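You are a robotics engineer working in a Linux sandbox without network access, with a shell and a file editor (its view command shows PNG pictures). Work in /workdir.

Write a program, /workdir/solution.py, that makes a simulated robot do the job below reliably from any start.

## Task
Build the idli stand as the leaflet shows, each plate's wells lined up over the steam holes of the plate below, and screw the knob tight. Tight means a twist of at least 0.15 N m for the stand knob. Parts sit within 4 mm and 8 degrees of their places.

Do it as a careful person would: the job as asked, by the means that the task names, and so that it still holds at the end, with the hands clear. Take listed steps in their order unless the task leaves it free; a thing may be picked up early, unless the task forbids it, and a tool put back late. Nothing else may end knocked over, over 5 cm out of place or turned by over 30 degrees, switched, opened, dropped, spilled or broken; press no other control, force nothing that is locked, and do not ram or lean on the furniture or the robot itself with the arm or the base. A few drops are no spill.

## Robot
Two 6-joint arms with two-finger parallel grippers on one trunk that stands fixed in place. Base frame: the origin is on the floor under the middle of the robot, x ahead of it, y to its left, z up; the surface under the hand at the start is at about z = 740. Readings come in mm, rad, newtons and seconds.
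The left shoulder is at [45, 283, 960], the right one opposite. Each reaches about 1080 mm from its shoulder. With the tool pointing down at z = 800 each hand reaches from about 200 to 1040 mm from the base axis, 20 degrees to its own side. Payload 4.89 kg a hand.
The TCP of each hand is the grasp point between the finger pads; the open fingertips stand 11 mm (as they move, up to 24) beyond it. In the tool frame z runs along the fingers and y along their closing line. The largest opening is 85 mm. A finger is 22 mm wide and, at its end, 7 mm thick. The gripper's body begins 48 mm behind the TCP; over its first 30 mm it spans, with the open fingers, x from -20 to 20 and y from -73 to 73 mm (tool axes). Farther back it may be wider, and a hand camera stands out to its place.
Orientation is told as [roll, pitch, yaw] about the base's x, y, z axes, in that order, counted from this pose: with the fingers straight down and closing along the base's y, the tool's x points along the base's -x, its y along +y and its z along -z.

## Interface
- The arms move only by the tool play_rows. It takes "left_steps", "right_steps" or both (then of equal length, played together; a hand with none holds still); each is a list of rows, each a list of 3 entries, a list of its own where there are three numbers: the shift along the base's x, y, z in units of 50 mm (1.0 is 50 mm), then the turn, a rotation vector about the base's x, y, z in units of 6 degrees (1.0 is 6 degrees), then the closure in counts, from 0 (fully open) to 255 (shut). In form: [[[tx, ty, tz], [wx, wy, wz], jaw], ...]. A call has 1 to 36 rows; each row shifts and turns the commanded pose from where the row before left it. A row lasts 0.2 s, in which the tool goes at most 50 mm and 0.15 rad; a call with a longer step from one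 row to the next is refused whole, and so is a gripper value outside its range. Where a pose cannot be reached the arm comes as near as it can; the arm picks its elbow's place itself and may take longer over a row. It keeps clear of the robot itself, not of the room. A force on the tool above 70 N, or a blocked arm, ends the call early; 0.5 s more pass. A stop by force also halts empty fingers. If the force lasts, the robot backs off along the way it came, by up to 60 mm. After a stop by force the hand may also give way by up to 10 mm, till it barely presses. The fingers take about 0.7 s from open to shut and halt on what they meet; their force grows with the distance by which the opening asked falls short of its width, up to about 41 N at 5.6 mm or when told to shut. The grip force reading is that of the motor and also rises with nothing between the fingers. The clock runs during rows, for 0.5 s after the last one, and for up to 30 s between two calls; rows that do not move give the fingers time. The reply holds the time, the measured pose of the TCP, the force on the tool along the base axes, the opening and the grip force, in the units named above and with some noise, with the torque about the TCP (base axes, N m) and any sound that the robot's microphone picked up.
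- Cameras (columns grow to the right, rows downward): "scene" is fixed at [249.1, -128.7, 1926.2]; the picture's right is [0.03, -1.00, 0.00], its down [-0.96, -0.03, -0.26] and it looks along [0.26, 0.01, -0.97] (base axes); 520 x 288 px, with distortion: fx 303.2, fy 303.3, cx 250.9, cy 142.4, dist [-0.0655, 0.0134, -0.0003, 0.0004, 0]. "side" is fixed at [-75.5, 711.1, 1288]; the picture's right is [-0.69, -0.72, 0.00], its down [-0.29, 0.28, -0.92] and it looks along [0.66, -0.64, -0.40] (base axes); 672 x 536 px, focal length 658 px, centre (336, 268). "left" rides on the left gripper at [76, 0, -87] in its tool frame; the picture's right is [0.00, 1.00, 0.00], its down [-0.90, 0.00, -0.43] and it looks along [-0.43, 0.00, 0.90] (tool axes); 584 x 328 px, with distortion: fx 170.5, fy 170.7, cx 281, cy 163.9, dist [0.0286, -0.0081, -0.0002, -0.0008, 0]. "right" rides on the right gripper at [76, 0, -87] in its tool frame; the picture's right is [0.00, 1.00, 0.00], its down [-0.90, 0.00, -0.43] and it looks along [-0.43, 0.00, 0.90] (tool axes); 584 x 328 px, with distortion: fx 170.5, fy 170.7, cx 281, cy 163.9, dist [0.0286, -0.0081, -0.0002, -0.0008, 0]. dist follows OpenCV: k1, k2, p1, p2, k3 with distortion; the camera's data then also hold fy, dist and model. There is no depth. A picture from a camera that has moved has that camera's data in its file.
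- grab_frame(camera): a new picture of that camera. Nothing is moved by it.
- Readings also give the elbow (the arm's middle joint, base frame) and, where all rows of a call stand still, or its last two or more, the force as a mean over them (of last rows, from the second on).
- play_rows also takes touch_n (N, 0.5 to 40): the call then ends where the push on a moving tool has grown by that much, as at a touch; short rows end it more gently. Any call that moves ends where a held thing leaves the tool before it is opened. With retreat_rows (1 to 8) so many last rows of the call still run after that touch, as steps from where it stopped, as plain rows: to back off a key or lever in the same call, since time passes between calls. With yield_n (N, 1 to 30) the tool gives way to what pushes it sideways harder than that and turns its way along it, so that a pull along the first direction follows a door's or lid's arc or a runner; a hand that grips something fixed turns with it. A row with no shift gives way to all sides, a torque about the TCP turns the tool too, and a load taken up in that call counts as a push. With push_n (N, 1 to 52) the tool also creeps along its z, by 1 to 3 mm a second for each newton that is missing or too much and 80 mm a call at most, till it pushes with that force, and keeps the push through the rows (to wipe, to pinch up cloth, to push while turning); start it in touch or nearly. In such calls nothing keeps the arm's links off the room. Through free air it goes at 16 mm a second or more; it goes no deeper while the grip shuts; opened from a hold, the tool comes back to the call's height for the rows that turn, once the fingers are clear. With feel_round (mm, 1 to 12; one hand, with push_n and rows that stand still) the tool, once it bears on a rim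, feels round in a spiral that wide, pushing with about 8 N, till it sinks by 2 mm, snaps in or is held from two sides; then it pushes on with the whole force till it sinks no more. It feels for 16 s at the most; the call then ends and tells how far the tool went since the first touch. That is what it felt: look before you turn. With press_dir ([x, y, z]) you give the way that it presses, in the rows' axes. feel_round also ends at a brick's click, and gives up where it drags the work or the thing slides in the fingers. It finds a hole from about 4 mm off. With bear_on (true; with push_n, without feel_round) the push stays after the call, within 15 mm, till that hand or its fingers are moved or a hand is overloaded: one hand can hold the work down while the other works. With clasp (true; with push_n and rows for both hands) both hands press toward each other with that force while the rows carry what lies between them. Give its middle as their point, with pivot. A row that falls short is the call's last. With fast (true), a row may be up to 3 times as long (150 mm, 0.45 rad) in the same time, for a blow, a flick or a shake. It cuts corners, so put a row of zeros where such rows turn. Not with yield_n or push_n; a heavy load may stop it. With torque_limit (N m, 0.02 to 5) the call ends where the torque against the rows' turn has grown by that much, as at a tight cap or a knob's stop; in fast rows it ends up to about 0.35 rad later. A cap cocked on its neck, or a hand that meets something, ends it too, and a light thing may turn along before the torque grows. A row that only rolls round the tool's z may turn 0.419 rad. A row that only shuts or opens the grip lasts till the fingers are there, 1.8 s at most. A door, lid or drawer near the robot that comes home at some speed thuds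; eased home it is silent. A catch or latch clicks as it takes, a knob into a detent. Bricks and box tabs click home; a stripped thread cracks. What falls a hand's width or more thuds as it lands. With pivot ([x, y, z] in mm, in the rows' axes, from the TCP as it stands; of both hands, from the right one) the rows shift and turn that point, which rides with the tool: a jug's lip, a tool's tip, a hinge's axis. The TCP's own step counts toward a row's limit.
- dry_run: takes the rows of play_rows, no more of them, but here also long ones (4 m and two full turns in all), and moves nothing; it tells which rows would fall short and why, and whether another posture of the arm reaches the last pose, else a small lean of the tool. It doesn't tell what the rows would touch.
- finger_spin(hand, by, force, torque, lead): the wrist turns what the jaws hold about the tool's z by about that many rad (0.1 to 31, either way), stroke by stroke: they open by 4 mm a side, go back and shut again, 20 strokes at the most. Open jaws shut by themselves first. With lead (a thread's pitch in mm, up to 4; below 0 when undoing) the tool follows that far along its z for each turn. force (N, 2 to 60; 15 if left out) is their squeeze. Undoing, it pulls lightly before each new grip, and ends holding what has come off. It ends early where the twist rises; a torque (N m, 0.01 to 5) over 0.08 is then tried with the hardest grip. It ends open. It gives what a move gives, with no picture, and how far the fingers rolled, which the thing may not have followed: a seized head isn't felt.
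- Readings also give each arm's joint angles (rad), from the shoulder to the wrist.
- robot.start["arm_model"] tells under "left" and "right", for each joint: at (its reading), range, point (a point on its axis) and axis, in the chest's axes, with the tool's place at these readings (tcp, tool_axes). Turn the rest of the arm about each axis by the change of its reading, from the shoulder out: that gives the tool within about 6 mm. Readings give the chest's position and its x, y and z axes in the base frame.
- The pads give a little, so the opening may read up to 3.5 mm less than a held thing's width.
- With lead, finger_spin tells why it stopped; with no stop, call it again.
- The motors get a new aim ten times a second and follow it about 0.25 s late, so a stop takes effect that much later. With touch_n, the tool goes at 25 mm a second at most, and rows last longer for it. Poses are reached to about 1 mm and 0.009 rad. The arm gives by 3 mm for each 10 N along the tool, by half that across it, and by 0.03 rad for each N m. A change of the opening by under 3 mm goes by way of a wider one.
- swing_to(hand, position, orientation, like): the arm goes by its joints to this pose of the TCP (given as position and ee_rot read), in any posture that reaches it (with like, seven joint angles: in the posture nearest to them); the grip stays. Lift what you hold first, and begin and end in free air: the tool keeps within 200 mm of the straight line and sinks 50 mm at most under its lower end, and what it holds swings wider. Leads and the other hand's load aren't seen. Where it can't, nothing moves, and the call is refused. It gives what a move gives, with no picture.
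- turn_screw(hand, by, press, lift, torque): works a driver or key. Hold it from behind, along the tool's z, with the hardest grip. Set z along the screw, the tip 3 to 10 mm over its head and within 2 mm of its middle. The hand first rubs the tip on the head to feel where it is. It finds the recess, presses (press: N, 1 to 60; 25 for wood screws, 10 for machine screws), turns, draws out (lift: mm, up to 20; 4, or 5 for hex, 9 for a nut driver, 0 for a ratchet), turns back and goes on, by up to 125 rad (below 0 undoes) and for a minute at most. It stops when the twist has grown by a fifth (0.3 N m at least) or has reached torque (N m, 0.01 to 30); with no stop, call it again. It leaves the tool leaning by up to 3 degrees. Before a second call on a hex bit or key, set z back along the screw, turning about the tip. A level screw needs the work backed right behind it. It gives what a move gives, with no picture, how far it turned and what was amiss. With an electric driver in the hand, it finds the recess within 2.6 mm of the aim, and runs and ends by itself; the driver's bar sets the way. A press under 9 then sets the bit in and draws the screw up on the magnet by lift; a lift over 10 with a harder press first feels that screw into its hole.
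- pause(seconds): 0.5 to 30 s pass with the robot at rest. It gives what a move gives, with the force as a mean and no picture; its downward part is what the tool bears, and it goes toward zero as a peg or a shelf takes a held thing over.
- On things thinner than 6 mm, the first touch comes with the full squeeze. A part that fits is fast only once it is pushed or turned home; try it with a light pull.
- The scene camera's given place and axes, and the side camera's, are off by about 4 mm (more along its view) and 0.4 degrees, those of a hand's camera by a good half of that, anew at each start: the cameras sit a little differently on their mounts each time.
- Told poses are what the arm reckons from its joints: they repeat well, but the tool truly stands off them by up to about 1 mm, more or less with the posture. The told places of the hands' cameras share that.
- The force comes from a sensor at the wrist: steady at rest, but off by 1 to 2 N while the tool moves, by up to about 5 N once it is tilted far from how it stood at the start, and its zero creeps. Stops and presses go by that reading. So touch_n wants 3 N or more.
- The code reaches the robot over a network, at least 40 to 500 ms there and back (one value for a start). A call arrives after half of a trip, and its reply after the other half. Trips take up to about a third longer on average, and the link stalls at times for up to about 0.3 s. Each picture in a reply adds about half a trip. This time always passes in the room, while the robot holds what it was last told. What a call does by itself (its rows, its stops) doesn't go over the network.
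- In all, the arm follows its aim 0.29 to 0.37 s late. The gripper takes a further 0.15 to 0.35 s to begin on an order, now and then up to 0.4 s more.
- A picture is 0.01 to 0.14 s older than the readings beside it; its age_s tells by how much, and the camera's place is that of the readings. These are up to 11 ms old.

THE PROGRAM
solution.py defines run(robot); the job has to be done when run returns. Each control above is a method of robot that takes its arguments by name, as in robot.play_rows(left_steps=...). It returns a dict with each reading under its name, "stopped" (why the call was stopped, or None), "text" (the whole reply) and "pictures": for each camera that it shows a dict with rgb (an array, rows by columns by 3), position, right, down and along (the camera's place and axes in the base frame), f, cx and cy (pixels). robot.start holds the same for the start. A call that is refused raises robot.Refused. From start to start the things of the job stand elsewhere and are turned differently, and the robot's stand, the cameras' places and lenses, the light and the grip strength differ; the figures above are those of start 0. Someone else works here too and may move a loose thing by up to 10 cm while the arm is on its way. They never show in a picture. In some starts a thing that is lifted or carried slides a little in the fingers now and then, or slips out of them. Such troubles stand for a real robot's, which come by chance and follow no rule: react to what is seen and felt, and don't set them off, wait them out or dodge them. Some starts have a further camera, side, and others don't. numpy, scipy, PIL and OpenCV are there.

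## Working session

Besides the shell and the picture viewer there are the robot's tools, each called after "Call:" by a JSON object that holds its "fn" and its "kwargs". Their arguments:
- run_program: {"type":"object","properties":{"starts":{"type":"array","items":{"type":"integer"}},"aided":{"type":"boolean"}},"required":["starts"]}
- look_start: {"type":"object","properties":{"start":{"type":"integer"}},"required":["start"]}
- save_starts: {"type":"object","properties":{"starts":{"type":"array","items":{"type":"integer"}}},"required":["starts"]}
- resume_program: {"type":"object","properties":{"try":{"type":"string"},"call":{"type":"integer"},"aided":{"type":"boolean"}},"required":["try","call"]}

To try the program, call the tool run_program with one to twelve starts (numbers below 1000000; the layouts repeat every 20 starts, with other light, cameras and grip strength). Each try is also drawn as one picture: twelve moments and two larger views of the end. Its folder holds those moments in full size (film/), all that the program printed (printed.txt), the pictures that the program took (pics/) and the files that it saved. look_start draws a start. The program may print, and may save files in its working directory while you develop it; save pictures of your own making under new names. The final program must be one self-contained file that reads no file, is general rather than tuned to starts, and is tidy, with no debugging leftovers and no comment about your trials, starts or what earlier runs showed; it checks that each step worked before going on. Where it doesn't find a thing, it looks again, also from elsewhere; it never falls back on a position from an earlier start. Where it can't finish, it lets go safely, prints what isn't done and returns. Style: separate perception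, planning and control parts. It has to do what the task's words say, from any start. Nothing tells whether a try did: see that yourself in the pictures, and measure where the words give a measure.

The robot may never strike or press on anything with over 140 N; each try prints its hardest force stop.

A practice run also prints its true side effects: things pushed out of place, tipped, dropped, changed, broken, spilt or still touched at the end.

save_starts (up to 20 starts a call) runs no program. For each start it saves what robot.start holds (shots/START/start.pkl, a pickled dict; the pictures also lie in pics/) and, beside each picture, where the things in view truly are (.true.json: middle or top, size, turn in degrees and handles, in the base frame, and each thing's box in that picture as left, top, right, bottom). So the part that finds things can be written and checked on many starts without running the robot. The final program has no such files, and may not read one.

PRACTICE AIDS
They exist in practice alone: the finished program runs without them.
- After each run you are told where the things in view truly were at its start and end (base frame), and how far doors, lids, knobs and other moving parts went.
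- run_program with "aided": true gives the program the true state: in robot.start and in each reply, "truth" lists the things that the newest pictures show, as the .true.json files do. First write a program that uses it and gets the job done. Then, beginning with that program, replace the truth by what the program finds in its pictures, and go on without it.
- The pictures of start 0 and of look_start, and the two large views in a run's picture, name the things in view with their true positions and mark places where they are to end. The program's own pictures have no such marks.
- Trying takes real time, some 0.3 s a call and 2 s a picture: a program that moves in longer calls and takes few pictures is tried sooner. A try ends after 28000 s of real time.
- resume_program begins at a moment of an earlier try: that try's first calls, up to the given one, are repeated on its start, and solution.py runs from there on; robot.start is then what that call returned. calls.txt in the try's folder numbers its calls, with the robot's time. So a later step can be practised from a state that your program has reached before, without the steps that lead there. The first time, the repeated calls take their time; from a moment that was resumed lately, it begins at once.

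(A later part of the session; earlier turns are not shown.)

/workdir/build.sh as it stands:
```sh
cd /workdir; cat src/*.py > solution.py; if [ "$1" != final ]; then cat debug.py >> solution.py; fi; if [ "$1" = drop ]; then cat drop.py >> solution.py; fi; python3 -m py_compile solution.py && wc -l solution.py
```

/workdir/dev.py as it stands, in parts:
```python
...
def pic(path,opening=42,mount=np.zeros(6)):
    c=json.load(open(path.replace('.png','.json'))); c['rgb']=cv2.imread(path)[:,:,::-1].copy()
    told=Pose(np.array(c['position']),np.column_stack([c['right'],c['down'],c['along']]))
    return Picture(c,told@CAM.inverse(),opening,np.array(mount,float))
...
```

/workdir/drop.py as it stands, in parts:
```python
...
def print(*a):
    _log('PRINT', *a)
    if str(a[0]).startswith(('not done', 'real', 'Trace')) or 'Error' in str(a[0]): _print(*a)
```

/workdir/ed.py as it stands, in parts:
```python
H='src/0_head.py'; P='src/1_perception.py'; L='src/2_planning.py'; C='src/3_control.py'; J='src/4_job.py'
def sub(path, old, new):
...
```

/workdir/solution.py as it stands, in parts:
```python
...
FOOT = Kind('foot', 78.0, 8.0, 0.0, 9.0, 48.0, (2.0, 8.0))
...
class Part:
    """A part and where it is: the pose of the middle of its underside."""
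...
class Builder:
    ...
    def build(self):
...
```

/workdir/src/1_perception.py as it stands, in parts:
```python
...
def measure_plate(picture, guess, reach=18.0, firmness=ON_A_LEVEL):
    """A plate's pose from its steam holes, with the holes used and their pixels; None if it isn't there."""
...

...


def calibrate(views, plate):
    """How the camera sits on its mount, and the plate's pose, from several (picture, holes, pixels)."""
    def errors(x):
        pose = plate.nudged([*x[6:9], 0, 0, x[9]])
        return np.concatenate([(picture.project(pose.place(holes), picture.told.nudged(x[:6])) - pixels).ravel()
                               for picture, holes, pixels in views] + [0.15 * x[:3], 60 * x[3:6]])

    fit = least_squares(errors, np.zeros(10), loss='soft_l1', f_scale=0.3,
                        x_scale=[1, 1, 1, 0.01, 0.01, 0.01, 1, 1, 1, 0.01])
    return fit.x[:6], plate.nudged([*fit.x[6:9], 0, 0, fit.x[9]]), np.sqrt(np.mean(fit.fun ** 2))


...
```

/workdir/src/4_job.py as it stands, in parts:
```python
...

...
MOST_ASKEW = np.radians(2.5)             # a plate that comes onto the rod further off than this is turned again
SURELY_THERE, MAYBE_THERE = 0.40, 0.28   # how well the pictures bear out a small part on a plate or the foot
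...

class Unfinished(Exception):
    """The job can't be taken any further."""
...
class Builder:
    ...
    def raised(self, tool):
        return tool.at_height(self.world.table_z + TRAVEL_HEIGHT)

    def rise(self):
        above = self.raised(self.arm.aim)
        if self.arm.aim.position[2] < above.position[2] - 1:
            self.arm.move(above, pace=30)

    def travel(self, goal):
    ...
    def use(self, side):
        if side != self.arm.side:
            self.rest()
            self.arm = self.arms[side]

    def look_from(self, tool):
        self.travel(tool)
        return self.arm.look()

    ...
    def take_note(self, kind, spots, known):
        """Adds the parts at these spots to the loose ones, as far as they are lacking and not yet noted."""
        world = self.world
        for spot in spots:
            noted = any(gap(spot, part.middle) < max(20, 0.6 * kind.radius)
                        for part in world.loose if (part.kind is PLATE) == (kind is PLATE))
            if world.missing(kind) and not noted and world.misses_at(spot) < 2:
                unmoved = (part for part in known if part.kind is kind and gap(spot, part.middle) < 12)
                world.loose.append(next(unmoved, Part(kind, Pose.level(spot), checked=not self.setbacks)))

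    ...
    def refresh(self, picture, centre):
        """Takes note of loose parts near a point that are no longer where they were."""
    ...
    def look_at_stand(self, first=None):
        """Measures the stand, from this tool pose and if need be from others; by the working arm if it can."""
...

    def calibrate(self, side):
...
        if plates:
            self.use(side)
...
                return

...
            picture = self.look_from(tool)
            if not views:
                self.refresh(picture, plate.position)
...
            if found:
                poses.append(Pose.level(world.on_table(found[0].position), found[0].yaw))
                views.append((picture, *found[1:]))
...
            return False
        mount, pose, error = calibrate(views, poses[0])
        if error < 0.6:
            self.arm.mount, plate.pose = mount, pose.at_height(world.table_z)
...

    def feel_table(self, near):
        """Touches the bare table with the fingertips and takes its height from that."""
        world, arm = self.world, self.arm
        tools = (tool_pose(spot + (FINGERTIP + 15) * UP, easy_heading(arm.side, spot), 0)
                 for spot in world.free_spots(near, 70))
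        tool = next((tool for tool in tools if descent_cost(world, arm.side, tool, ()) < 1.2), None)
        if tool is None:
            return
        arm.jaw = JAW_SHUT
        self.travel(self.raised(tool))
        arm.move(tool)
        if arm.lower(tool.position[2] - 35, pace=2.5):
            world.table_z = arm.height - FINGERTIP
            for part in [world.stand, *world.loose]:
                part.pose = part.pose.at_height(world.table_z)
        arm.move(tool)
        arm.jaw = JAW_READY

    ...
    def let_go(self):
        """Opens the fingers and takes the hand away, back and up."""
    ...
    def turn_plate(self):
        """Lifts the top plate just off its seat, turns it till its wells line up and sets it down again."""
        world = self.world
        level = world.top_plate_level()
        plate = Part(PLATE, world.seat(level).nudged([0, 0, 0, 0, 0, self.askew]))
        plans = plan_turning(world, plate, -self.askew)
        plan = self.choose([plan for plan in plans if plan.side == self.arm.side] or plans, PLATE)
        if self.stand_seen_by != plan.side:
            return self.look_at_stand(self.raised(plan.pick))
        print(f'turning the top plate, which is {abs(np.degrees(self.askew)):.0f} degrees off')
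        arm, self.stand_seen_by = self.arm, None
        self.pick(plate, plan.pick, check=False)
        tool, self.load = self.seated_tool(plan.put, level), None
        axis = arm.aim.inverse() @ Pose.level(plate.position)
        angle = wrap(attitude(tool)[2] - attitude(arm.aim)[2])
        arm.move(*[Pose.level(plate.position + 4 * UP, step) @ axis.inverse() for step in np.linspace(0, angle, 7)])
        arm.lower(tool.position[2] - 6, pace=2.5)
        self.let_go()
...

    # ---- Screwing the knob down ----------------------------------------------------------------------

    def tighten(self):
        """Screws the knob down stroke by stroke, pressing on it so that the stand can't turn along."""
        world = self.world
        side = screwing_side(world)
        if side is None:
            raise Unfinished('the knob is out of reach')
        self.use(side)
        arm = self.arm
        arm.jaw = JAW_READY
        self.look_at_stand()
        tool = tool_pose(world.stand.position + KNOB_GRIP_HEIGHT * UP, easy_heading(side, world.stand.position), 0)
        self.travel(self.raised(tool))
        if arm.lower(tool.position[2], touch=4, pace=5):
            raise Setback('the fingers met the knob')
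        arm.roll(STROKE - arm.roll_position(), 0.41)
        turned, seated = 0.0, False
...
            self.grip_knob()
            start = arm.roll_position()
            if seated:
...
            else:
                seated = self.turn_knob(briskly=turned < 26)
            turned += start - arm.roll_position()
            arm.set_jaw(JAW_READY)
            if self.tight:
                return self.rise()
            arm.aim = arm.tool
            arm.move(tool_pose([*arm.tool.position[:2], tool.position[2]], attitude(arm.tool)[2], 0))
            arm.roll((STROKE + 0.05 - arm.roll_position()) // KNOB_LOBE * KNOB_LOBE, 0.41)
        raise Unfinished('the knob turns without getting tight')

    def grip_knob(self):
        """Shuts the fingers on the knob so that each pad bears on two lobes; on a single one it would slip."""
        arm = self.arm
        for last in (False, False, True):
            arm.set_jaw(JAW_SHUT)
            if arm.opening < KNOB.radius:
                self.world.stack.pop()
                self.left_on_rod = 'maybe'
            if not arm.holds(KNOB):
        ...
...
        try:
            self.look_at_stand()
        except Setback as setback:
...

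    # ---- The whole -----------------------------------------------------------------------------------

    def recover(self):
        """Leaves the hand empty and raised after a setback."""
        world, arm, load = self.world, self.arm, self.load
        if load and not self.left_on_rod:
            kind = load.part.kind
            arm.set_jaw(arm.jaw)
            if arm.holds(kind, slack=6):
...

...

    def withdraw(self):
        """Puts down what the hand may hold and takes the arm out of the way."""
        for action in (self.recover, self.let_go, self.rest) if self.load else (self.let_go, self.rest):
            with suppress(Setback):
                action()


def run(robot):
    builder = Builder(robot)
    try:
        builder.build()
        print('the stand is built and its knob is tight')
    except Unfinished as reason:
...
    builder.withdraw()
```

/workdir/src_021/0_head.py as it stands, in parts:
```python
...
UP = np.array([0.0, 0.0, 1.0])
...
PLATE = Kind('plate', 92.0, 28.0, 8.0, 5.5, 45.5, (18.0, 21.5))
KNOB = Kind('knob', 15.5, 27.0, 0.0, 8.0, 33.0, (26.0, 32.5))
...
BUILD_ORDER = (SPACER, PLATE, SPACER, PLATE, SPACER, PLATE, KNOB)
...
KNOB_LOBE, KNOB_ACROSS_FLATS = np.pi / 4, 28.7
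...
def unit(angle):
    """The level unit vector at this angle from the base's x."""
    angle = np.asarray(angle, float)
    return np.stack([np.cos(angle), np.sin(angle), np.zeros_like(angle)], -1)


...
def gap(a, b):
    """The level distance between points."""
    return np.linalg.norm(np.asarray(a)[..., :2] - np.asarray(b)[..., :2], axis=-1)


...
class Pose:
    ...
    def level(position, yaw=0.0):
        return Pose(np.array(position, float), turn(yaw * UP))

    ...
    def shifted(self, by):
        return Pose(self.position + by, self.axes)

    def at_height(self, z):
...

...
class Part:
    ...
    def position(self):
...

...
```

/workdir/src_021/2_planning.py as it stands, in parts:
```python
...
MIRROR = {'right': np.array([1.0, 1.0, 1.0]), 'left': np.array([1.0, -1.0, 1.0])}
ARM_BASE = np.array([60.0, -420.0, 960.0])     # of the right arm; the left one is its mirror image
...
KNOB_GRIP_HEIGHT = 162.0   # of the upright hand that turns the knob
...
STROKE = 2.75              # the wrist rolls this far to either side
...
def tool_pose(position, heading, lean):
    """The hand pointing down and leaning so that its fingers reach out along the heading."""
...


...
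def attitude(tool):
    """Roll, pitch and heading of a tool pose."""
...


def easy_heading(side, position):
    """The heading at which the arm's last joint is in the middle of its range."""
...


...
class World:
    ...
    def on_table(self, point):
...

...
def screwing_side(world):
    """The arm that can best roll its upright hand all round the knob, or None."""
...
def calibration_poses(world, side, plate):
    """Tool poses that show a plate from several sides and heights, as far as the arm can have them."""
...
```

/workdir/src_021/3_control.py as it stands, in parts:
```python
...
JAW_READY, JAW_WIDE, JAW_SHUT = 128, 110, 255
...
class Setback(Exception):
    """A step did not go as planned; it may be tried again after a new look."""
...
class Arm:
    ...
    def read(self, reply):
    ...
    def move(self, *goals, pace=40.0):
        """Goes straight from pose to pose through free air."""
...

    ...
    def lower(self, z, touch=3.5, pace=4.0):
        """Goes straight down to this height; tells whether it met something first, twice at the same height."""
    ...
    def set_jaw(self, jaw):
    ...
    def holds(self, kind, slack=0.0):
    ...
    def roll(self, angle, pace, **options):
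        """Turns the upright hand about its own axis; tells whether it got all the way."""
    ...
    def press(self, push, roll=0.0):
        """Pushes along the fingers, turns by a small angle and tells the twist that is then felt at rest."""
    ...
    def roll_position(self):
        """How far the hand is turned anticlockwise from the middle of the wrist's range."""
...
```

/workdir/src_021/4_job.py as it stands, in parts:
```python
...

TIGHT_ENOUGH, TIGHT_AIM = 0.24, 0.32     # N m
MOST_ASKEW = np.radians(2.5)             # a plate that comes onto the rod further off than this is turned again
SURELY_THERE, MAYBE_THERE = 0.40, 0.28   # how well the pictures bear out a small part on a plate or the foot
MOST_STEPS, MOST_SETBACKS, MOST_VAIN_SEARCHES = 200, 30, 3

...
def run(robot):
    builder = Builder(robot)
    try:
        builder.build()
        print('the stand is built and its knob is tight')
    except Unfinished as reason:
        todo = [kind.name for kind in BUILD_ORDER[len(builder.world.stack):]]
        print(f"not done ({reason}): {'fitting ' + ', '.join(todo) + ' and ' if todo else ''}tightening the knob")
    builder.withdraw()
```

```bash
cd /workdir && cat ed.py && cat > e10.py <<'EOF'
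import re
def sub(path, old, new):
    s = open(path).read(); assert s.count(old) == 1, (s.count(old), old); open(path, 'w').write(s.replace(old, new))
def between(path, a, b, new):
    s = open(path).read(); i = s.index(a); j = s.index(b, i); open(path, 'w').write(s[:i] + new + s[j:])
P, L, C, J = 'src/1_perception.py', 'src/2_planning.py', 'src/3_control.py', 'src/4_job.py'

sub(P, '''def calibrate(views, plate):''', '''def plate_at_any_height(picture, guess):
    """As measure_plate, for a camera that may sit well ahead of its told place or well behind it."""
    fits = (measure_plate(picture, guess.shifted(rise * UP)) for rise in (0, -7, 7))
    return max((fit for fit in fits if fit and len(fit[1]) >= 13), key=lambda fit: len(fit[1]), default=None)


def calibrate(views, plate):''')

between(J, '    def calibrate(self, side):', '    def feel_table(self, near):', '''    def calibrate(self, side):
        """Feels the table's height and learns how this arm's camera sits, from the plates that it gets round best."""
        world, handy = self.world, (ARM_BASE + (550, 100, 0)) * MIRROR[side]
        counts = {part: len(calibration_poses(world, side, part)) for part in world.loose if part.kind is PLATE}
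        plates = sorted((part for part in counts if counts[part] >= 3),
                        key=lambda part: (-counts[part], gap(part.position, handy)))
        if plates:
            self.use(side)
            self.feel_table(plates[0].position)
        for plate in plates * 2:
            if self.learn_mount(plate):
                return

    def learn_mount(self, plate):
        """Works out how the camera sits from a plate's holes, seen from several sides; tells whether that went well."""
        world, views, poses = self.world, [], []
        for tool in calibration_poses(world, self.arm.side, plate):
            picture = self.look_from(tool)
            if not views:
                self.refresh(picture, plate.position)
            found = plate_at_any_height(picture, poses[0] if poses else plate.pose)
            if found:
                poses.append(Pose.level(world.on_table(found[0].position), found[0].yaw))
                views.append((picture, *found[1:]))
        if len(views) < 3:
            return False
        mount, pose, error = calibrate(views, poses[0])
        if error < 0.6:
            self.arm.mount, plate.pose = mount, pose.at_height(world.table_z)
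        return error < 0.6

''')

sub(J, '''TIGHT_ENOUGH, TIGHT_AIM = 0.24, 0.32     # N m
''', '''TIGHT_ENOUGH, TIGHT_AIM = 0.20, 0.25     # N m
KNOB_PUSH = 10.0                         # N: keeps the stand from turning along, without the fingers sliding down
LOWEST_KNOB_GRIP = 149.0                 # much lower, the fingertips rub on the top plate and turn it
MOST_DRAG = np.radians(8)                # how far the top plate may turn along with the knob
''')

sub(J, '''        arm.lower(tool.position[2] - 6, pace=2.5)
        self.let_go()
''', '''        arm.lower(tool.position[2] - 6, pace=2.5)
        self.let_go()
        self.look_at_stand(arm.aim)
''')

between(J, '    def tighten(self):', '    # ---- The whole ---', '''    def tighten(self):
        """Screws the knob down stroke by stroke, pressing on it so that the stand can't turn along."""
        world = self.world
        side = screwing_side(world)
        if side is None:
            raise Unfinished('the knob is out of reach')
        self.use(side)
        arm = self.arm
        arm.jaw = JAW_READY
        self.look_at_stand()
        tool = tool_pose(world.stand.position + KNOB_GRIP_HEIGHT * UP, easy_heading(side, world.stand.position), 0)
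        self.travel(self.raised(tool))
        if arm.lower(tool.position[2], touch=4, pace=5):
            raise Setback('the fingers met the knob')
        arm.roll(STROKE - arm.roll_position(), 0.41)
        turned, seated = 0.0, False
        for _ in range(MOST_STROKES):
            self.grip_knob()
            start = arm.roll_position()
            if seated:
                self.tight, seated = self.draw_tight(), False
            else:
                seated = self.turn_knob(briskly=turned < 26)
            turned += start - arm.roll_position()
            arm.set_jaw(JAW_READY)
            if self.tight:
                return self.rise()
            arm.aim = arm.tool
            arm.move(tool_pose([*arm.tool.position[:2], tool.position[2]], attitude(arm.tool)[2], 0))
            arm.roll((STROKE + 0.05 - arm.roll_position()) // KNOB_LOBE * KNOB_LOBE, 0.41)
        raise Unfinished('the knob turns without getting tight')

    def grip_knob(self):
        """Shuts the fingers on the knob so that each pad bears on two lobes; on a single one it would slip."""
        arm = self.arm
        for last in (False, False, True):
            arm.set_jaw(JAW_SHUT)
            if arm.opening < KNOB.radius:
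                self.world.stack.pop()
                self.left_on_rod = 'maybe'
            if not arm.holds(KNOB):
                raise Setback(f'the fingers closed to {arm.opening} mm, which is no knob')
            if arm.opening < KNOB_ACROSS_FLATS + 0.8 or last:
                return
            arm.set_jaw(JAW_READY)
            arm.roll(-KNOB_LOBE / 2.5, 0.41)

    def clear_of_plate(self):
        """Whether the fingers are still high enough on the knob to touch nothing else."""
        return self.arm.height > self.world.table_z + LOWEST_KNOB_GRIP

    def turn_knob(self, briskly):
        """Turns the knob as far as the wrist goes; tells whether a rising twist ended that early."""
        arm = self.arm
        pace, limit = (0.25, 0.18) if briskly else (0.08, 0.13)
        while arm.roll_position() > 0.3 - STROKE and self.clear_of_plate():
            angle = max(-STROKE - arm.roll_position(), -23.9 * pace)
            if not arm.roll(angle, pace, push_n=KNOB_PUSH, torque_limit=limit):
                return True
        return False

    def draw_tight(self):
        """Turns the seated knob on in small steps; tells whether it has then taken the twist."""
        arm, twists, taken = self.arm, [0.0, 0.0], 0.0
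        while taken < TIGHT_AIM and len(twists) < 18:
            twist = arm.press(KNOB_PUSH, roll=-0.06) - arm.free_twist
            if not self.clear_of_plate():
                break
            twists.append(twist)
            taken = max(taken, np.median(twists[-3:]))
        print(f'twist on the knob: {taken:.2f} N m')
        return taken > TIGHT_ENOUGH

    def check_alignment(self):
        """Looks whether the top plate has kept its place while the knob was screwed down."""
        world = self.world
        try:
            self.look_at_stand()
        except Setback as setback:
            raise Unfinished(f'the plates could not be checked, as {setback}') from setback
        if abs(self.askew) > MOST_DRAG:
            raise Unfinished(f'the top plate has turned by {abs(np.degrees(self.askew)):.0f} degrees')

'''.replace('''        world = self.world
        try:''', '''        try:'''))
sub(J, 'MOST_STEPS, MOST_SETBACKS, MOST_VAIN_SEARCHES = 200, 30, 3', 'MOST_STEPS, MOST_SETBACKS, MOST_VAIN_SEARCHES, MOST_STROKES = 200, 30, 3, 24')
sub(J, '''            if self.tight:
                return
''', '''            if self.tight:
                return self.check_alignment()
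''')
between(J, '    def withdraw(self):', '        """Puts down', '''    def undone(self):
        """What is still to be done, in words."""
        steps = [f'fitting a {kind.name}' for kind in BUILD_ORDER[len(self.world.stack):]]
        return ', '.join(steps + ['making sure that the plates line up' if self.tight else 'tightening the knob'])

    def withdraw(self):
''')
between(J, "        todo = [kind.name", "    builder.withdraw()", "        print(f'not done ({reason}): {builder.undone()}')\n")
EOF
python3 e10.py && sh build.sh final && python3 undef.py && cat > t32.py <<'EOF'
from dev import *
import multiprocessing as mp
def one(run):
    out=[]
    for side in ('left','right'):
        ps=[pic(f) for f in sorted(glob.glob(f'{run}/pics/*_{side}.png'))[1:16]]
        i=next((i for i,p in enumerate(ps) if abs(p.tool.position[2]-1000)<6),None)
        if i is None: out.append('none'); continue
        p=ps[i]; spot=p.tool.position-35*unit(attitude(p.tool)[2]); spot[2]=740
        views=[];poses=[]
        for p in ps[i:i+5]:
            if gap(p.tool.position,spot)>70: break
            r=plate_at_any_height(p,poses[0] if poses else Pose.level(spot))
            if r: poses.append(Pose.level([*r[0].position[:2],740],r[0].yaw)); views.append((p,*r[1:]))
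        if len(views)<3: out.append(f'few {len(views)}'); continue
        m,pose,e=calibrate(views,poses[0])
        out.append(f"{[len(v[1]) for v in views]} {m[:3].round(1)} z{pose.position[2]:.1f} e{e:.2f}")
    return run[-9:]+' '+' | '.join(out)
with mp.Pool(4) as P:
    for s in P.map(one,sorted(glob.glob('runs/025_start*'))+sorted(glob.glob('runs/022_start*'))[:4]): print(s)
EOF
time python3 t32.py
```

```text
H='src/0_head.py'; P='src/1_perception.py'; L='src/2_planning.py'; C='src/3_control.py'; J='src/4_job.py'
def sub(path, old, new):
    s=open(path).read()
    assert s.count(old)==1, (s.count(old), path, old[:70])
    open(path,'w').write(s.replace(old,new))
def between(path, start, end, new):
    """replace from start (inclusive) up to end (exclusive)"""
    s=open(path).read()
    assert s.count(start)==1, (s.count(start), start)
    i=s.index(start); j=s.index(end,i+len(start))
    open(path,'w').write(s[:i]+new+s[j:])
2124 solution.py
unused ['run']
unused defs []
attr? self FINER 562
attr? self FINER 562
attr? self FINER 564
long []
_start112 [24, 24, 20, 23, 24] [-0.6  1.3  0.8] z738.9 e0.09 | [24, 24, 21, 19, 24] [-1.3 -1.1  0.6] z739.7 e0.11
_start113 [24, 24, 18, 19, 24] [-0.6  4.4 10.6] z739.4 e0.14 | [24, 24, 19, 19, 24] [-1.2 -0.1 -1.8] z740.3 e0.07
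_start114 [24, 24, 19, 21, 24] [-0.4 -0.  -2.5] z739.5 e0.08 | [24, 24, 23, 22, 24] [0.2 0.2 0.7] z739.4 e0.09
_start115 [24, 24, 19, 22, 24] [-0.7 -0.2 -0.3] z738.7 e0.08 | [24, 24, 22, 23, 24] [-1.  -0.9  2. ] z738.9 e0.08
_start116 [24, 24, 19, 22, 24] [2.7 0.4 2.1] z739.1 e0.09 | [24, 24, 23, 20, 24] [ 0.4  1.1 -2.1] z738.7 e0.10
_start117 [24, 24, 23, 21, 24] [-1.4 -1.7  3.8] z739.2 e0.11 | [24, 24, 21, 19, 24] [-2.6  2.5 -2.6] z738.9 e0.08
_start118 [24, 24, 21, 22, 24] [ 0.2 -0.8 -4.2] z739.8 e0.11 | [24, 24, 22, 19, 24] [-2.4  1.  -3.3] z739.6 e0.09
_start119 [24, 24, 22, 19, 24] [ 2.1  1.7 -0.9] z739.7 e0.09 | [24, 24, 22, 19, 24] [-1.6  0.6 -1.8] z738.9 e0.11
start1205 few 0 | [24, 24, 23, 20, 24] [ 0.5 -1.3 -0.8] z739.3 e0.09
start1321 none | [24, 24, 20, 19, 24] [-0.9  0.3 -0.8] z739.3 e0.08
start1446 [24, 24, 22, 23, 24] [-1.4 -1.4 -3. ] z739.4 e0.08 | few 0
start1568 [24, 24, 20, 23, 24] [ 0.2  1.4 -9.5] z739.4 e0.14 | [24, 24, 21, 19, 24] [ 2.  -0.2  0.2] z739.0 e0.11
_start100 few 0 | [24, 24, 19, 21, 24] [-1.8 -1.  -1.8] z738.9 e0.11
_start101 none | [24, 24, 20, 19, 24] [1.4 0.1 0.4] z739.4 e0.09
_start102 [24, 24, 19, 21, 24] [-1.8 -0.3  1.4] z739.5 e0.10 | [24, 24, 19, 21, 24] [ 0.2 -1.  -1. ] z739.0 e0.09
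_start103 [24, 24, 22, 19, 24] [-0.2  0.8 -1. ] z739.4 e0.09 | [24, 24, 23, 22, 24] [1.8 1.7 3.1] z739.7 e0.10
real	0m12.746s
user	0m21.764s
sys	0m1.346s
```

```bash
cd /workdir && python3 - <<'EOF'
from ed import *
sub(J, '''            if not arm.roll(angle, pace, push_n=KNOB_PUSH, torque_limit=limit):
                return True
''', '''            stopped = not arm.roll(angle, pace, push_n=KNOB_PUSH, torque_limit=limit)
            if stopped or arm.twist - arm.free_twist > 0.6 * limit:
                return True
''')
sub(J, '''                poses.append(Pose.level(world.on_table(found[0].position), found[0].yaw))
                views.append((picture, *found[1:]))
        if len(views) < 3:
            return False
        mount, pose, error = calibrate(views, poses[0])''', '''                poses.append(Pose.level(found[0].position, found[0].yaw))
                views.append((picture, *found[1:]))
        if len(views) < 3:
            return False
        mount, pose, error = calibrate(views, poses[0].at_height(world.table_z))''')
EOF
cat > t33.py <<'EOF'
from dev import *
run='runs/025_start115'
ps=[pic(f) for f in sorted(glob.glob(f'{run}/pics/*_right.png'))[1:16]]
i=next(i for i,p in enumerate(ps) if abs(p.tool.position[2]-1000)<6)
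views=[];poses=[]
for p in ps[i:i+5]:
    r=plate_at_any_height(p,poses[0] if poses else Pose.level((437,-555,740)))
    poses.append(Pose.level(r[0].position,r[0].yaw)); views.append((p,*r[1:]))
m=calibrate(views,poses[0].at_height(740))[0]
open('tighttest.py','w').write(f'''

def run(robot):
    b = Builder(robot)
    w, arm = b.world, b.arm
    w.stack = list(BUILD_ORDER); b.uncalibrated = []; b.tidy = b.surveyed = True
    arm.mount = np.array({m.tolist()})
    w.stand = Part(FOOT, Pose.level((642, -123, 740), np.radians(38.5)))
    follow = arm.follow
    def logged(poses, **o):
        r = follow(poses, **o)
        if o: print(f"{{len(poses)}}{{'' if r else 'stop'}} r{{np.degrees(arm.roll_position()):.0f}} z{{arm.height:.1f}} M{{arm.twist:.2f}}", end='; ')
        return r
    arm.follow = logged
    b.build()
    print(np.degrees(w.stand.pose.yaw), b.askew, b.undone())
    b.withdraw()
''')
EOF
python3 t33.py && cat src/*.py tighttest.py > solution.py && python3 -m py_compile solution.py
```

```text
Traceback (most recent call last):
  File "/workdir/t33.py", line 8, in <module>
    poses.append(Pose.level(r[0].position,r[0].yaw)); views.append((p,*r[1:]))
                            ~^^^
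TypeError: 'NoneType' object is not subscriptable
```

Call:
{"fn": "resume_program", "kwargs": {"try": "025_start115", "call": 304, "aided": true}}

```text
start 115: the program ran to its end; ended at 632 s after 180 calls; force stops 0; side effects: none; picture: runs/029_start115/film.png
truly, at the start (base frame, mm): idli stand foot middle [642.0, -125.0, 811.0], turned -52.0 degrees; spacer middle [500.0, -249.0, 750.0], turned -128.0 degrees; four-well plate middle [494.0, 127.0, 754.0], turned 78.0 degrees; spacer middle [649.0, -577.0, 750.0], turned -100.0 degrees; four-well plate middle [437.0, -555.0, 754.0], turned -126.0 degrees; spacer middle [686.0, -343.0, 750.0], turned 172.0 degrees; four-well plate middle [794.0, 249.0, 754.0], turned 11.0 degrees; stand knob middle [750.0, -361.0, 753.0], turned -179.0 degrees; leaflet middle [901.0, -329.0, 873.0], turned -86.0 degrees
truly, at the end (base frame, mm): idli stand foot middle [643.0, -123.0, 811.0], turned -50.0 degrees; four-well plate middle [643.0, -123.0, 774.0], turned 39.0 degrees; four-well plate middle [643.0, -122.0, 854.0], turned -50.0 degrees; four-well plate middle [643.0, -123.0, 814.0], turned -6.0 degrees; stand knob middle [643.0, -123.0, 883.0], turned 105.0 degrees
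setback: a foot is not to be found
setback: a foot is not to be found
not done (a foot is not to be found): fitting a spacer, fitting a plate, fitting a spacer, fitting a plate, fitting a spacer, fitting a plate, fitting a knob, tightening the knob
```

```bash
cd /workdir && python3 - <<'EOF'
s=open('t33.py').read()
s=s.replace("views=[];poses=[]","views=[];poses=[]; spot=ps[i].tool.position-35*unit(attitude(ps[i].tool)[2]); spot[2]=740; print(spot)").replace("Pose.level((437,-555,740))","Pose.level(spot)")
open('t33.py','w').write(s)
EOF
python3 t33.py && cat src/*.py tighttest.py > solution.py && python3 -m py_compile solution.py && grep -n "arm.mount = np" solution.py; grep -n "0.6 \* limit" solution.py
```

```text
[490.67 129.45 740.  ]
2132:    arm.mount = np.array([-1.0111031774462462, -0.8422521603099316, 1.9768353184090683, -0.007838628903625414, 0.0028212305875029604, 0.001389405705664663])
2017:            if stopped or arm.twist - arm.free_twist > 0.6 * limit:
```

Call:
{"fn": "resume_program", "kwargs": {"try": "025_start115", "call": 304, "aided": true}}

```text
start 115: the program ran to its end; ended at 491 s after 37 calls; force stops 0; side effects: none; picture: runs/030_start115/film.png
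truly, at the start (base frame, mm): idli stand foot middle [642.0, -125.0, 811.0], turned -52.0 degrees; spacer middle [500.0, -249.0, 750.0], turned -128.0 degrees; four-well plate middle [494.0, 127.0, 754.0], turned 78.0 degrees; spacer middle [649.0, -577.0, 750.0], turned -100.0 degrees; four-well plate middle [437.0, -555.0, 754.0], turned -126.0 degrees; spacer middle [686.0, -343.0, 750.0], turned 172.0 degrees; four-well plate middle [794.0, 249.0, 754.0], turned 11.0 degrees; stand knob middle [750.0, -361.0, 753.0], turned -179.0 degrees; leaflet middle [901.0, -329.0, 873.0], turned -86.0 degrees
truly, at the end (base frame, mm): idli stand foot middle [643.0, -121.0, 811.0], turned -50.0 degrees; four-well plate middle [643.0, -121.0, 774.0], turned 39.0 degrees; four-well plate middle [643.0, -121.0, 854.0], turned -51.0 degrees; four-well plate middle [643.0, -121.0, 814.0], turned -7.0 degrees; stand knob middle [643.0, -121.0, 881.0], turned 162.0 degrees
8 r-0 z901.4 M0.00; 23 r-158 z900.9 M0.04; 22 r-158 z897.2 M0.17; 5 r154 z897.7 M0.09; 5 r151 z897.7 M0.12; 5 r147 z897.7 M0.10; 5 r144 z897.7 M0.14; 5 r141 z897.7 M0.13; 5 r137 z897.7 M0.15; 5 r134 z897.6 M0.19; 5 r130 z897.5 M0.19; 5 r127 z897.5 M0.26; 5 r123 z897.5 M0.24; twist on the knob: 0.25 N m
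37.25568648098732 0.0 making sure that the plates line up
```

```bash
cd /workdir && sh build.sh final && python3 undef.py && cp solution.py sol_031.py && rm -rf src_031 && cp -r src src_031 && python3 smoke.py 021_start41 90 2>&1 | tail -3; grep -c "debug\|pickle\|open(" solution.py
```

```text
2125 solution.py
unused ['run']
unused defs []
attr? self FINER 562
attr? self FINER 562
attr? self FINER 564
long []
setback: the spacer met no seat
limit
0
```

Call:
{"fn": "run_program", "kwargs": {"starts": [2000,2021,2042,2063,2084,2105,2126,2147,2168,2189,2210,2231]}}

```text
start 2000: the program ran to its end; ended at 852 s after 583 calls; force stops 0; side effects: none; picture: runs/031_start2000/film.png
truly, at the start (base frame, mm): idli stand foot middle [421.0, -176.0, 811.0], turned -25.0 degrees; spacer middle [466.0, -582.0, 750.0], turned 72.0 degrees; four-well plate middle [688.0, 98.0, 754.0], turned -128.0 degrees; spacer middle [627.0, -498.0, 750.0], turned 119.0 degrees; four-well plate middle [653.0, -282.0, 754.0], turned -76.0 degrees; spacer middle [452.0, -372.0, 750.0], turned -176.0 degrees; four-well plate middle [769.0, 370.0, 754.0], turned 170.0 degrees; stand knob middle [819.0, -76.0, 753.0], turned -137.0 degrees; leaflet middle [905.0, -409.0, 873.0], turned -89.0 degrees
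truly, at the end (base frame, mm): idli stand foot middle [420.0, -176.0, 811.0], turned -25.0 degrees; spacer middle [420.0, -176.0, 838.0], turned 117.0 degrees; four-well plate middle [421.0, -176.0, 814.0], turned -159.0 degrees; spacer middle [420.0, -176.0, 798.0], turned 117.0 degrees; four-well plate middle [420.0, -176.0, 774.0], turned -115.0 degrees; spacer middle [420.0, -177.0, 758.0], turned -137.0 degrees; four-well plate middle [421.0, -176.0, 854.0], turned 157.0 degrees; stand knob middle [420.0, -176.0, 881.0], turned 159.0 degrees
setback: the spacer stuck on the rod
spacer fitted, part 1 of 7
plate fitted, part 2 of 7
spacer fitted, part 3 of 7
plate fitted, part 4 of 7
spacer fitted, part 5 of 7
setback: the plate has slid in the fingers
setback: a part slipped out of the left hand
plate fitted, part 6 of 7
setback: a part slipped out of the left hand
picking up a knob before going on
picking up a knob before going on
setback: a part slipped out of the right hand
picking up a knob before going on
picking up a knob before going on
knob fitted, part 7 of 7
twist on the knob: 0.25 N m
the stand is built and its knob is tight

start 2021: the program ran to its end; ended at 629 s after 398 calls; force stops 0; side effects: none; picture: runs/031_start2021/film.png
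truly, at the start (base frame, mm): idli stand foot middle [610.0, 304.0, 811.0], turned -152.0 degrees; spacer middle [780.0, -378.0, 750.0], turned -97.0 degrees; four-well plate middle [871.0, 115.0, 754.0], turned -63.0 degrees; spacer middle [651.0, -446.0, 750.0], turned -132.0 degrees; four-well plate middle [678.0, -204.0, 754.0], turned -88.0 degrees; spacer middle [601.0, -341.0, 750.0], turned -134.0 degrees; four-well plate middle [964.0, 431.0, 754.0], turned -104.0 degrees; stand knob middle [836.0, -147.0, 753.0], turned -70.0 degrees
truly, at the end (base frame, mm): idli stand foot middle [611.0, 302.0, 811.0], turned -153.0 degrees; spacer middle [611.0, 303.0, 798.0], turned -38.0 degrees; four-well plate middle [611.0, 303.0, 774.0], turned -63.0 degrees; spacer middle [611.0, 303.0, 838.0], turned -72.0 degrees; four-well plate middle [611.0, 302.0, 854.0], turned -62.0 degrees; spacer middle [610.0, 302.0, 758.0], turned -92.0 degrees; four-well plate middle [611.0, 303.0, 814.0], turned -108.0 degrees; stand knob middle [611.0, 302.0, 881.0], turned -70.0 degrees
spacer fitted, part 1 of 7
setback: the plate has slid in the fingers
plate fitted, part 2 of 7
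spacer fitted, part 3 of 7
plate fitted, part 4 of 7
spacer fitted, part 5 of 7
plate fitted, part 6 of 7
knob fitted, part 7 of 7
twist on the knob: 0.26 N m
the stand is built and its knob is tight

start 2042: the program ran to its end; ended at 535 s after 362 calls; force stops 0; side effects: none; picture: runs/031_start2042/film.png
truly, at the start (base frame, mm): idli stand foot middle [753.0, -10.0, 811.0], turned -81.0 degrees; spacer middle [604.0, -378.0, 750.0], turned -179.0 degrees; four-well plate middle [794.0, 189.0, 754.0], turned -91.0 degrees; spacer middle [842.0, -226.0, 750.0], turned 160.0 degrees; four-well plate middle [624.0, -236.0, 754.0], turned -165.0 degrees; spacer middle [792.0, -462.0, 750.0], turned -145.0 degrees; four-well plate middle [839.0, 463.0, 754.0], turned -164.0 degrees; stand knob middle [782.0, -378.0, 753.0], turned 28.0 degrees; leaflet middle [986.0, -208.0, 873.0], turned -92.0 degrees
truly, at the end (base frame, mm): idli stand foot middle [758.0, -12.0, 811.0], turned -84.0 degrees; spacer middle [758.0, -12.0, 798.0], turned 148.0 degrees; four-well plate middle [758.0, -12.0, 774.0], turned -85.0 degrees; spacer middle [758.0, -12.0, 758.0], turned -159.0 degrees; four-well plate middle [758.0, -12.0, 814.0], turned -130.0 degrees; spacer middle [758.0, -13.0, 838.0], turned -145.0 degrees; four-well plate middle [758.0, -13.0, 854.0], turned -174.0 degrees; stand knob middle [758.0, -12.0, 881.0], turned 4.0 degrees
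spacer fitted, part 1 of 7
plate fitted, part 2 of 7
spacer fitted, part 3 of 7
plate fitted, part 4 of 7
spacer fitted, part 5 of 7
plate fitted, part 6 of 7
knob fitted, part 7 of 7
twist on the knob: 0.19 N m
twist on the knob: 0.26 N m
the stand is built and its knob is tight

start 2063: the program ran to its end; ended at 544 s after 377 calls; force stops 0; side effects: none; picture: runs/031_start2063/film.png
truly, at the start (base frame, mm): idli stand foot middle [467.0, -17.0, 811.0], turned 173.0 degrees; spacer middle [678.0, -492.0, 750.0], turned 9.0 degrees; four-well plate middle [803.0, 110.0, 754.0], turned -5.0 degrees; spacer middle [467.0, -209.0, 750.0], turned 132.0 degrees; four-well plate middle [634.0, -283.0, 754.0], turned -37.0 degrees; spacer middle [794.0, -495.0, 750.0], turned 37.0 degrees; four-well plate middle [684.0, 388.0, 754.0], turned 172.0 degrees; stand knob middle [823.0, -362.0, 753.0], turned 122.0 degrees
truly, at the end (base frame, mm): idli stand foot middle [463.0, -23.0, 811.0], turned 173.0 degrees; spacer middle [463.0, -24.0, 798.0], turned 46.0 degrees; four-well plate middle [463.0, -24.0, 814.0], turned -53.0 degrees; spacer middle [463.0, -23.0, 758.0], turned 159.0 degrees; four-well plate middle [463.0, -23.0, 774.0], turned -8.0 degrees; spacer middle [463.0, -24.0, 838.0], turned 68.0 degrees; four-well plate middle [463.0, -24.0, 854.0], turned 83.0 degrees; stand knob middle [463.0, -23.0, 881.0], turned 112.0 degrees
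spacer fitted, part 1 of 7
plate fitted, part 2 of 7
spacer fitted, part 3 of 7
plate fitted, part 4 of 7
turning the top plate, which is 5 degrees off
spacer fitted, part 5 of 7
plate fitted, part 6 of 7
knob fitted, part 7 of 7
twist on the knob: 0.27 N m
the stand is built and its knob is tight

start 2084: the program ran to its end; ended at 590 s after 403 calls; force stops 0; side effects: none; picture: runs/031_start2084/film.png
truly, at the start (base frame, mm): idli stand foot middle [713.0, -79.0, 811.0], turned -104.0 degrees; spacer middle [842.0, -441.0, 750.0], turned -80.0 degrees; four-well plate middle [709.0, 168.0, 754.0], turned -95.0 degrees; spacer middle [514.0, -405.0, 750.0], turned 126.0 degrees; four-well plate middle [685.0, -322.0, 754.0], turned -105.0 degrees; spacer middle [864.0, -366.0, 750.0], turned 31.0 degrees; four-well plate middle [817.0, 427.0, 754.0], turned 21.0 degrees; stand knob middle [753.0, -486.0, 753.0], turned 173.0 degrees; leaflet middle [999.0, -341.0, 873.0], turned -92.0 degrees
truly, at the end (base frame, mm): idli stand foot middle [710.0, -86.0, 811.0], turned -103.0 degrees; spacer middle [711.0, -87.0, 838.0], turned -55.0 degrees; four-well plate middle [711.0, -86.0, 814.0], turned -150.0 degrees; spacer middle [711.0, -87.0, 798.0], turned -161.0 degrees; four-well plate middle [711.0, -86.0, 774.0], turned -103.0 degrees; spacer middle [711.0, -87.0, 758.0], turned 50.0 degrees; four-well plate middle [711.0, -87.0, 854.0], turned -14.0 degrees; stand knob middle [710.0, -86.0, 881.0], turned 157.0 degrees
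setback: the spacer is no longer under the hand
spacer fitted, part 1 of 7
plate fitted, part 2 of 7
spacer fitted, part 3 of 7
plate fitted, part 4 of 7
spacer fitted, part 5 of 7
plate fitted, part 6 of 7
knob fitted, part 7 of 7
twist on the knob: 0.30 N m
the stand is built and its knob is tight

start 2105: the program ran to its end; ended at 566 s after 362 calls; force stops 0; side effects: none; picture: runs/031_start2105/film.png
truly, at the start (base frame, mm): idli stand foot middle [926.0, 159.0, 811.0], turned -174.0 degrees; spacer middle [849.0, -464.0, 750.0], turned 112.0 degrees; four-well plate middle [572.0, 84.0, 754.0], turned -116.0 degrees; spacer middle [722.0, -301.0, 750.0], turned 131.0 degrees; four-well plate middle [680.0, -488.0, 754.0], turned 49.0 degrees; spacer middle [494.0, -274.0, 750.0], turned -19.0 degrees; four-well plate middle [859.0, 393.0, 754.0], turned 91.0 degrees; stand knob middle [800.0, -26.0, 753.0], turned 154.0 degrees; leaflet middle [1003.0, -354.0, 873.0], turned -94.0 degrees
truly, at the end (base frame, mm): idli stand foot middle [881.0, 153.0, 811.0], turned -173.0 degrees; spacer middle [882.0, 152.0, 838.0], turned -179.0 degrees; four-well plate middle [881.0, 152.0, 814.0], turned -128.0 degrees; spacer middle [881.0, 152.0, 758.0], turned 162.0 degrees; four-well plate middle [881.0, 152.0, 854.0], turned 98.0 degrees; spacer middle [881.0, 152.0, 798.0], turned 36.0 degrees; four-well plate middle [882.0, 152.0, 774.0], turned 97.0 degrees; stand knob middle [881.0, 153.0, 881.0], turned 122.0 degrees
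moving a foot before going on
spacer fitted, part 1 of 7
plate fitted, part 2 of 7
setback: the spacer is no longer under the hand
spacer fitted, part 3 of 7
plate fitted, part 4 of 7
spacer fitted, part 5 of 7
plate fitted, part 6 of 7
knob fitted, part 7 of 7
twist on the knob: 0.25 N m
the stand is built and its knob is tight

start 2126: the program ran to its end; ended at 659 s after 415 calls; force stops 0; side effects: none; picture: runs/031_start2126/film.png
truly, at the start (base frame, mm): idli stand foot middle [725.0, -171.0, 811.0], turned -88.0 degrees; spacer middle [815.0, -642.0, 750.0], turned 82.0 degrees; four-well plate middle [638.0, 59.0, 754.0], turned -68.0 degrees; spacer middle [498.0, -490.0, 750.0], turned -171.0 degrees; four-well plate middle [771.0, -397.0, 754.0], turned -167.0 degrees; spacer middle [591.0, -526.0, 750.0], turned -28.0 degrees; four-well plate middle [982.0, 75.0, 754.0], turned -145.0 degrees; stand knob middle [844.0, -202.0, 753.0], turned -79.0 degrees
truly, at the end (base frame, mm): idli stand foot middle [723.0, -174.0, 811.0], turned -88.0 degrees; spacer middle [723.0, -174.0, 838.0], turned 116.0 degrees; four-well plate middle [723.0, -174.0, 814.0], turned -133.0 degrees; spacer middle [723.0, -173.0, 758.0], turned -92.0 degrees; four-well plate middle [723.0, -174.0, 774.0], turned -179.0 degrees; spacer middle [722.0, -174.0, 798.0], turned 40.0 degrees; four-well plate middle [723.0, -174.0, 854.0], turned -178.0 degrees; stand knob middle [723.0, -174.0, 881.0], turned -123.0 degrees
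moving a knob before going on
setback: the spacer is no longer under the hand
setback: a spacer is not where it was
spacer fitted, part 1 of 7
plate fitted, part 2 of 7
spacer fitted, part 3 of 7
plate fitted, part 4 of 7
spacer fitted, part 5 of 7
plate fitted, part 6 of 7
knob fitted, part 7 of 7
twist on the knob: 0.26 N m
the stand is built and its knob is tight

start 2147: the program ran to its end; ended at 510 s after 335 calls; force stops 0; side effects: none; picture: runs/031_start2147/film.png
truly, at the start (base frame, mm): idli stand foot middle [576.0, -145.0, 811.0], turned -158.0 degrees; spacer middle [774.0, -388.0, 750.0], turned 100.0 degrees; four-well plate middle [632.0, 92.0, 754.0], turned -106.0 degrees; spacer middle [389.0, -208.0, 750.0], turned -72.0 degrees; four-well plate middle [638.0, -397.0, 754.0], turned 173.0 degrees; spacer middle [505.0, -511.0, 750.0], turned 164.0 degrees; four-well plate middle [847.0, 338.0, 754.0], turned 168.0 degrees; stand knob middle [797.0, -315.0, 753.0], turned -151.0 degrees; leaflet middle [949.0, -363.0, 873.0], turned -95.0 degrees
truly, at the end (base frame, mm): idli stand foot middle [580.0, -146.0, 811.0], turned -160.0 degrees; spacer middle [580.0, -146.0, 798.0], turned 105.0 degrees; four-well plate middle [580.0, -146.0, 774.0], turned -161.0 degrees; spacer middle [581.0, -146.0, 758.0], turned -61.0 degrees; four-well plate middle [580.0, -146.0, 814.0], turned 154.0 degrees; spacer middle [581.0, -145.0, 838.0], turned -110.0 degrees; four-well plate middle [581.0, -146.0, 854.0], turned 110.0 degrees; stand knob middle [580.0, -146.0, 881.0], turned 177.0 degrees
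spacer fitted, part 1 of 7
plate fitted, part 2 of 7
spacer fitted, part 3 of 7
plate fitted, part 4 of 7
spacer fitted, part 5 of 7
plate fitted, part 6 of 7
knob fitted, part 7 of 7
twist on the knob: 0.25 N m
the stand is built and its knob is tight

start 2168: the program ran to its end; ended at 502 s after 337 calls; force stops 0; side effects: none; picture: runs/031_start2168/film.png
truly, at the start (base frame, mm): idli stand foot middle [649.0, -62.0, 811.0], turned -82.0 degrees; spacer middle [472.0, -368.0, 750.0], turned -93.0 degrees; four-well plate middle [704.0, 158.0, 754.0], turned 99.0 degrees; spacer middle [345.0, -301.0, 750.0], turned 60.0 degrees; four-well plate middle [648.0, -305.0, 754.0], turned -102.0 degrees; spacer middle [814.0, -391.0, 750.0], turned -21.0 degrees; four-well plate middle [808.0, 409.0, 754.0], turned -115.0 degrees; stand knob middle [814.0, -162.0, 753.0], turned -81.0 degrees
truly, at the end (base frame, mm): idli stand foot middle [649.0, -68.0, 811.0], turned -82.0 degrees; spacer middle [649.0, -68.0, 758.0], turned -2.0 degrees; four-well plate middle [650.0, -67.0, 774.0], turned 97.0 degrees; spacer middle [649.0, -68.0, 838.0], turned 86.0 degrees; four-well plate middle [649.0, -68.0, 814.0], turned -39.0 degrees; spacer middle [650.0, -68.0, 798.0], turned -13.0 degrees; four-well plate middle [650.0, -68.0, 854.0], turned -173.0 degrees; stand knob middle [649.0, -68.0, 881.0], turned -144.0 degrees
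spacer fitted, part 1 of 7
plate fitted, part 2 of 7
spacer fitted, part 3 of 7
plate fitted, part 4 of 7
spacer fitted, part 5 of 7
plate fitted, part 6 of 7
knob fitted, part 7 of 7
twist on the knob: 0.25 N m
the stand is built and its knob is tight

start 2189: the program ran to its end; ended at 556 s after 361 calls; force stops 0; side effects: none; picture: runs/031_start2189/film.png
truly, at the start (base frame, mm): idli stand foot middle [460.0, -39.0, 811.0], turned -61.0 degrees; spacer middle [465.0, -326.0, 750.0], turned 174.0 degrees; four-well plate middle [566.0, 256.0, 754.0], turned 123.0 degrees; spacer middle [482.0, -412.0, 750.0], turned 0.0 degrees; four-well plate middle [663.0, -294.0, 754.0], turned -49.0 degrees; spacer middle [471.0, -279.0, 750.0], turned 2.0 degrees; four-well plate middle [881.0, 85.0, 754.0], turned -116.0 degrees; stand knob middle [792.0, -505.0, 753.0], turned -108.0 degrees
truly, at the end (base frame, mm): idli stand foot middle [465.0, -37.0, 811.0], turned -62.0 degrees; spacer middle [465.0, -37.0, 798.0], turned 176.0 degrees; four-well plate middle [465.0, -37.0, 814.0], turned 73.0 degrees; spacer middle [465.0, -36.0, 838.0], turned 86.0 degrees; four-well plate middle [465.0, -37.0, 774.0], turned -63.0 degrees; spacer middle [465.0, -37.0, 758.0], turned 72.0 degrees; four-well plate middle [465.0, -36.0, 854.0], turned -151.0 degrees; stand knob middle [465.0, -37.0, 881.0], turned -122.0 degrees
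spacer fitted, part 1 of 7
plate fitted, part 2 of 7
spacer fitted, part 3 of 7
plate fitted, part 4 of 7
turning the top plate, which is 3 degrees off
spacer fitted, part 5 of 7
plate fitted, part 6 of 7
knob fitted, part 7 of 7
twist on the knob: 0.28 N m
the stand is built and its knob is tight

start 2210: the program ran to its end; ended at 536 s after 348 calls; force stops 0; side effects: none; picture: runs/031_start2210/film.png
truly, at the start (base frame, mm): idli stand foot middle [578.0, 42.0, 811.0], turned -99.0 degrees; spacer middle [676.0, -399.0, 750.0], turned 125.0 degrees; four-well plate middle [565.0, 255.0, 754.0], turned -80.0 degrees; spacer middle [540.0, -405.0, 750.0], turned -70.0 degrees; four-well plate middle [567.0, -193.0, 754.0], turned -77.0 degrees; spacer middle [409.0, -63.0, 750.0], turned -1.0 degrees; four-well plate middle [724.0, 506.0, 754.0], turned -142.0 degrees; stand knob middle [746.0, 64.0, 753.0], turned -158.0 degrees; leaflet middle [850.0, -220.0, 873.0], turned -89.0 degrees
truly, at the end (base frame, mm): idli stand foot middle [584.0, 46.0, 811.0], turned -101.0 degrees; spacer middle [584.0, 46.0, 838.0], turned 167.0 degrees; four-well plate middle [584.0, 46.0, 774.0], turned -102.0 degrees; spacer middle [584.0, 46.0, 798.0], turned -6.0 degrees; four-well plate middle [584.0, 46.0, 814.0], turned -58.0 degrees; spacer middle [584.0, 46.0, 758.0], turned 12.0 degrees; four-well plate middle [584.0, 46.0, 854.0], turned 168.0 degrees; stand knob middle [584.0, 46.0, 881.0], turned -122.0 degrees
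spacer fitted, part 1 of 7
plate fitted, part 2 of 7
spacer fitted, part 3 of 7
plate fitted, part 4 of 7
spacer fitted, part 5 of 7
plate fitted, part 6 of 7
knob fitted, part 7 of 7
twist on the knob: 0.25 N m
the stand is built and its knob is tight

start 2231: the program ran to its end; ended at 856 s after 612 calls; force stops 0; side effects: none; picture: runs/031_start2231/film.png
truly, at the start (base frame, mm): idli stand foot middle [498.0, -68.0, 811.0], turned -85.0 degrees; spacer middle [491.0, -460.0, 750.0], turned 156.0 degrees; four-well plate middle [427.0, 157.0, 754.0], turned 95.0 degrees; spacer middle [282.0, -443.0, 750.0], turned -179.0 degrees; four-well plate middle [466.0, -330.0, 754.0], turned 8.0 degrees; spacer middle [630.0, -437.0, 750.0], turned 81.0 degrees; four-well plate middle [759.0, -3.0, 754.0], turned -13.0 degrees; stand knob middle [699.0, -508.0, 753.0], turned -8.0 degrees; leaflet middle [830.0, -363.0, 873.0], turned -90.0 degrees
truly, at the end (base frame, mm): idli stand foot middle [496.0, -67.0, 811.0], turned -85.0 degrees; spacer middle [495.0, -67.0, 798.0], turned -109.0 degrees; four-well plate middle [496.0, -67.0, 774.0], turned 95.0 degrees; spacer middle [495.0, -67.0, 838.0], turned 4.0 degrees; four-well plate middle [496.0, -67.0, 814.0], turned 49.0 degrees; spacer middle [496.0, -67.0, 758.0], turned 60.0 degrees; four-well plate middle [496.0, -67.0, 854.0], turned 5.0 degrees; stand knob middle [496.0, -67.0, 881.0], turned -63.0 degrees
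spacer fitted, part 1 of 7
plate fitted, part 2 of 7
turning the top plate, which is 5 degrees off
spacer fitted, part 3 of 7
plate fitted, part 4 of 7
spacer fitted, part 5 of 7
plate fitted, part 6 of 7
setback: the knob is no longer under the hand
setback: the knob is no longer under the hand
setback: the knob is no longer under the hand
setback: the knob is no longer under the hand
setback: the knob is no longer under the hand
setback: the knob is no longer under the hand
setback: the knob is no longer under the hand
setback: the knob is no longer under the hand
setback: the knob is no longer under the hand
setback: the knob is no longer under the hand
setback: the knob is no longer under the hand
setback: the knob is no longer under the hand
setback: the knob is no longer under the hand
setback: the knob is no longer under the hand
setback: the knob is no longer under the hand
setback: a part slipped out of the right hand
knob fitted, part 7 of 7
twist on the knob: 0.28 N m
the stand is built and its knob is tight
```

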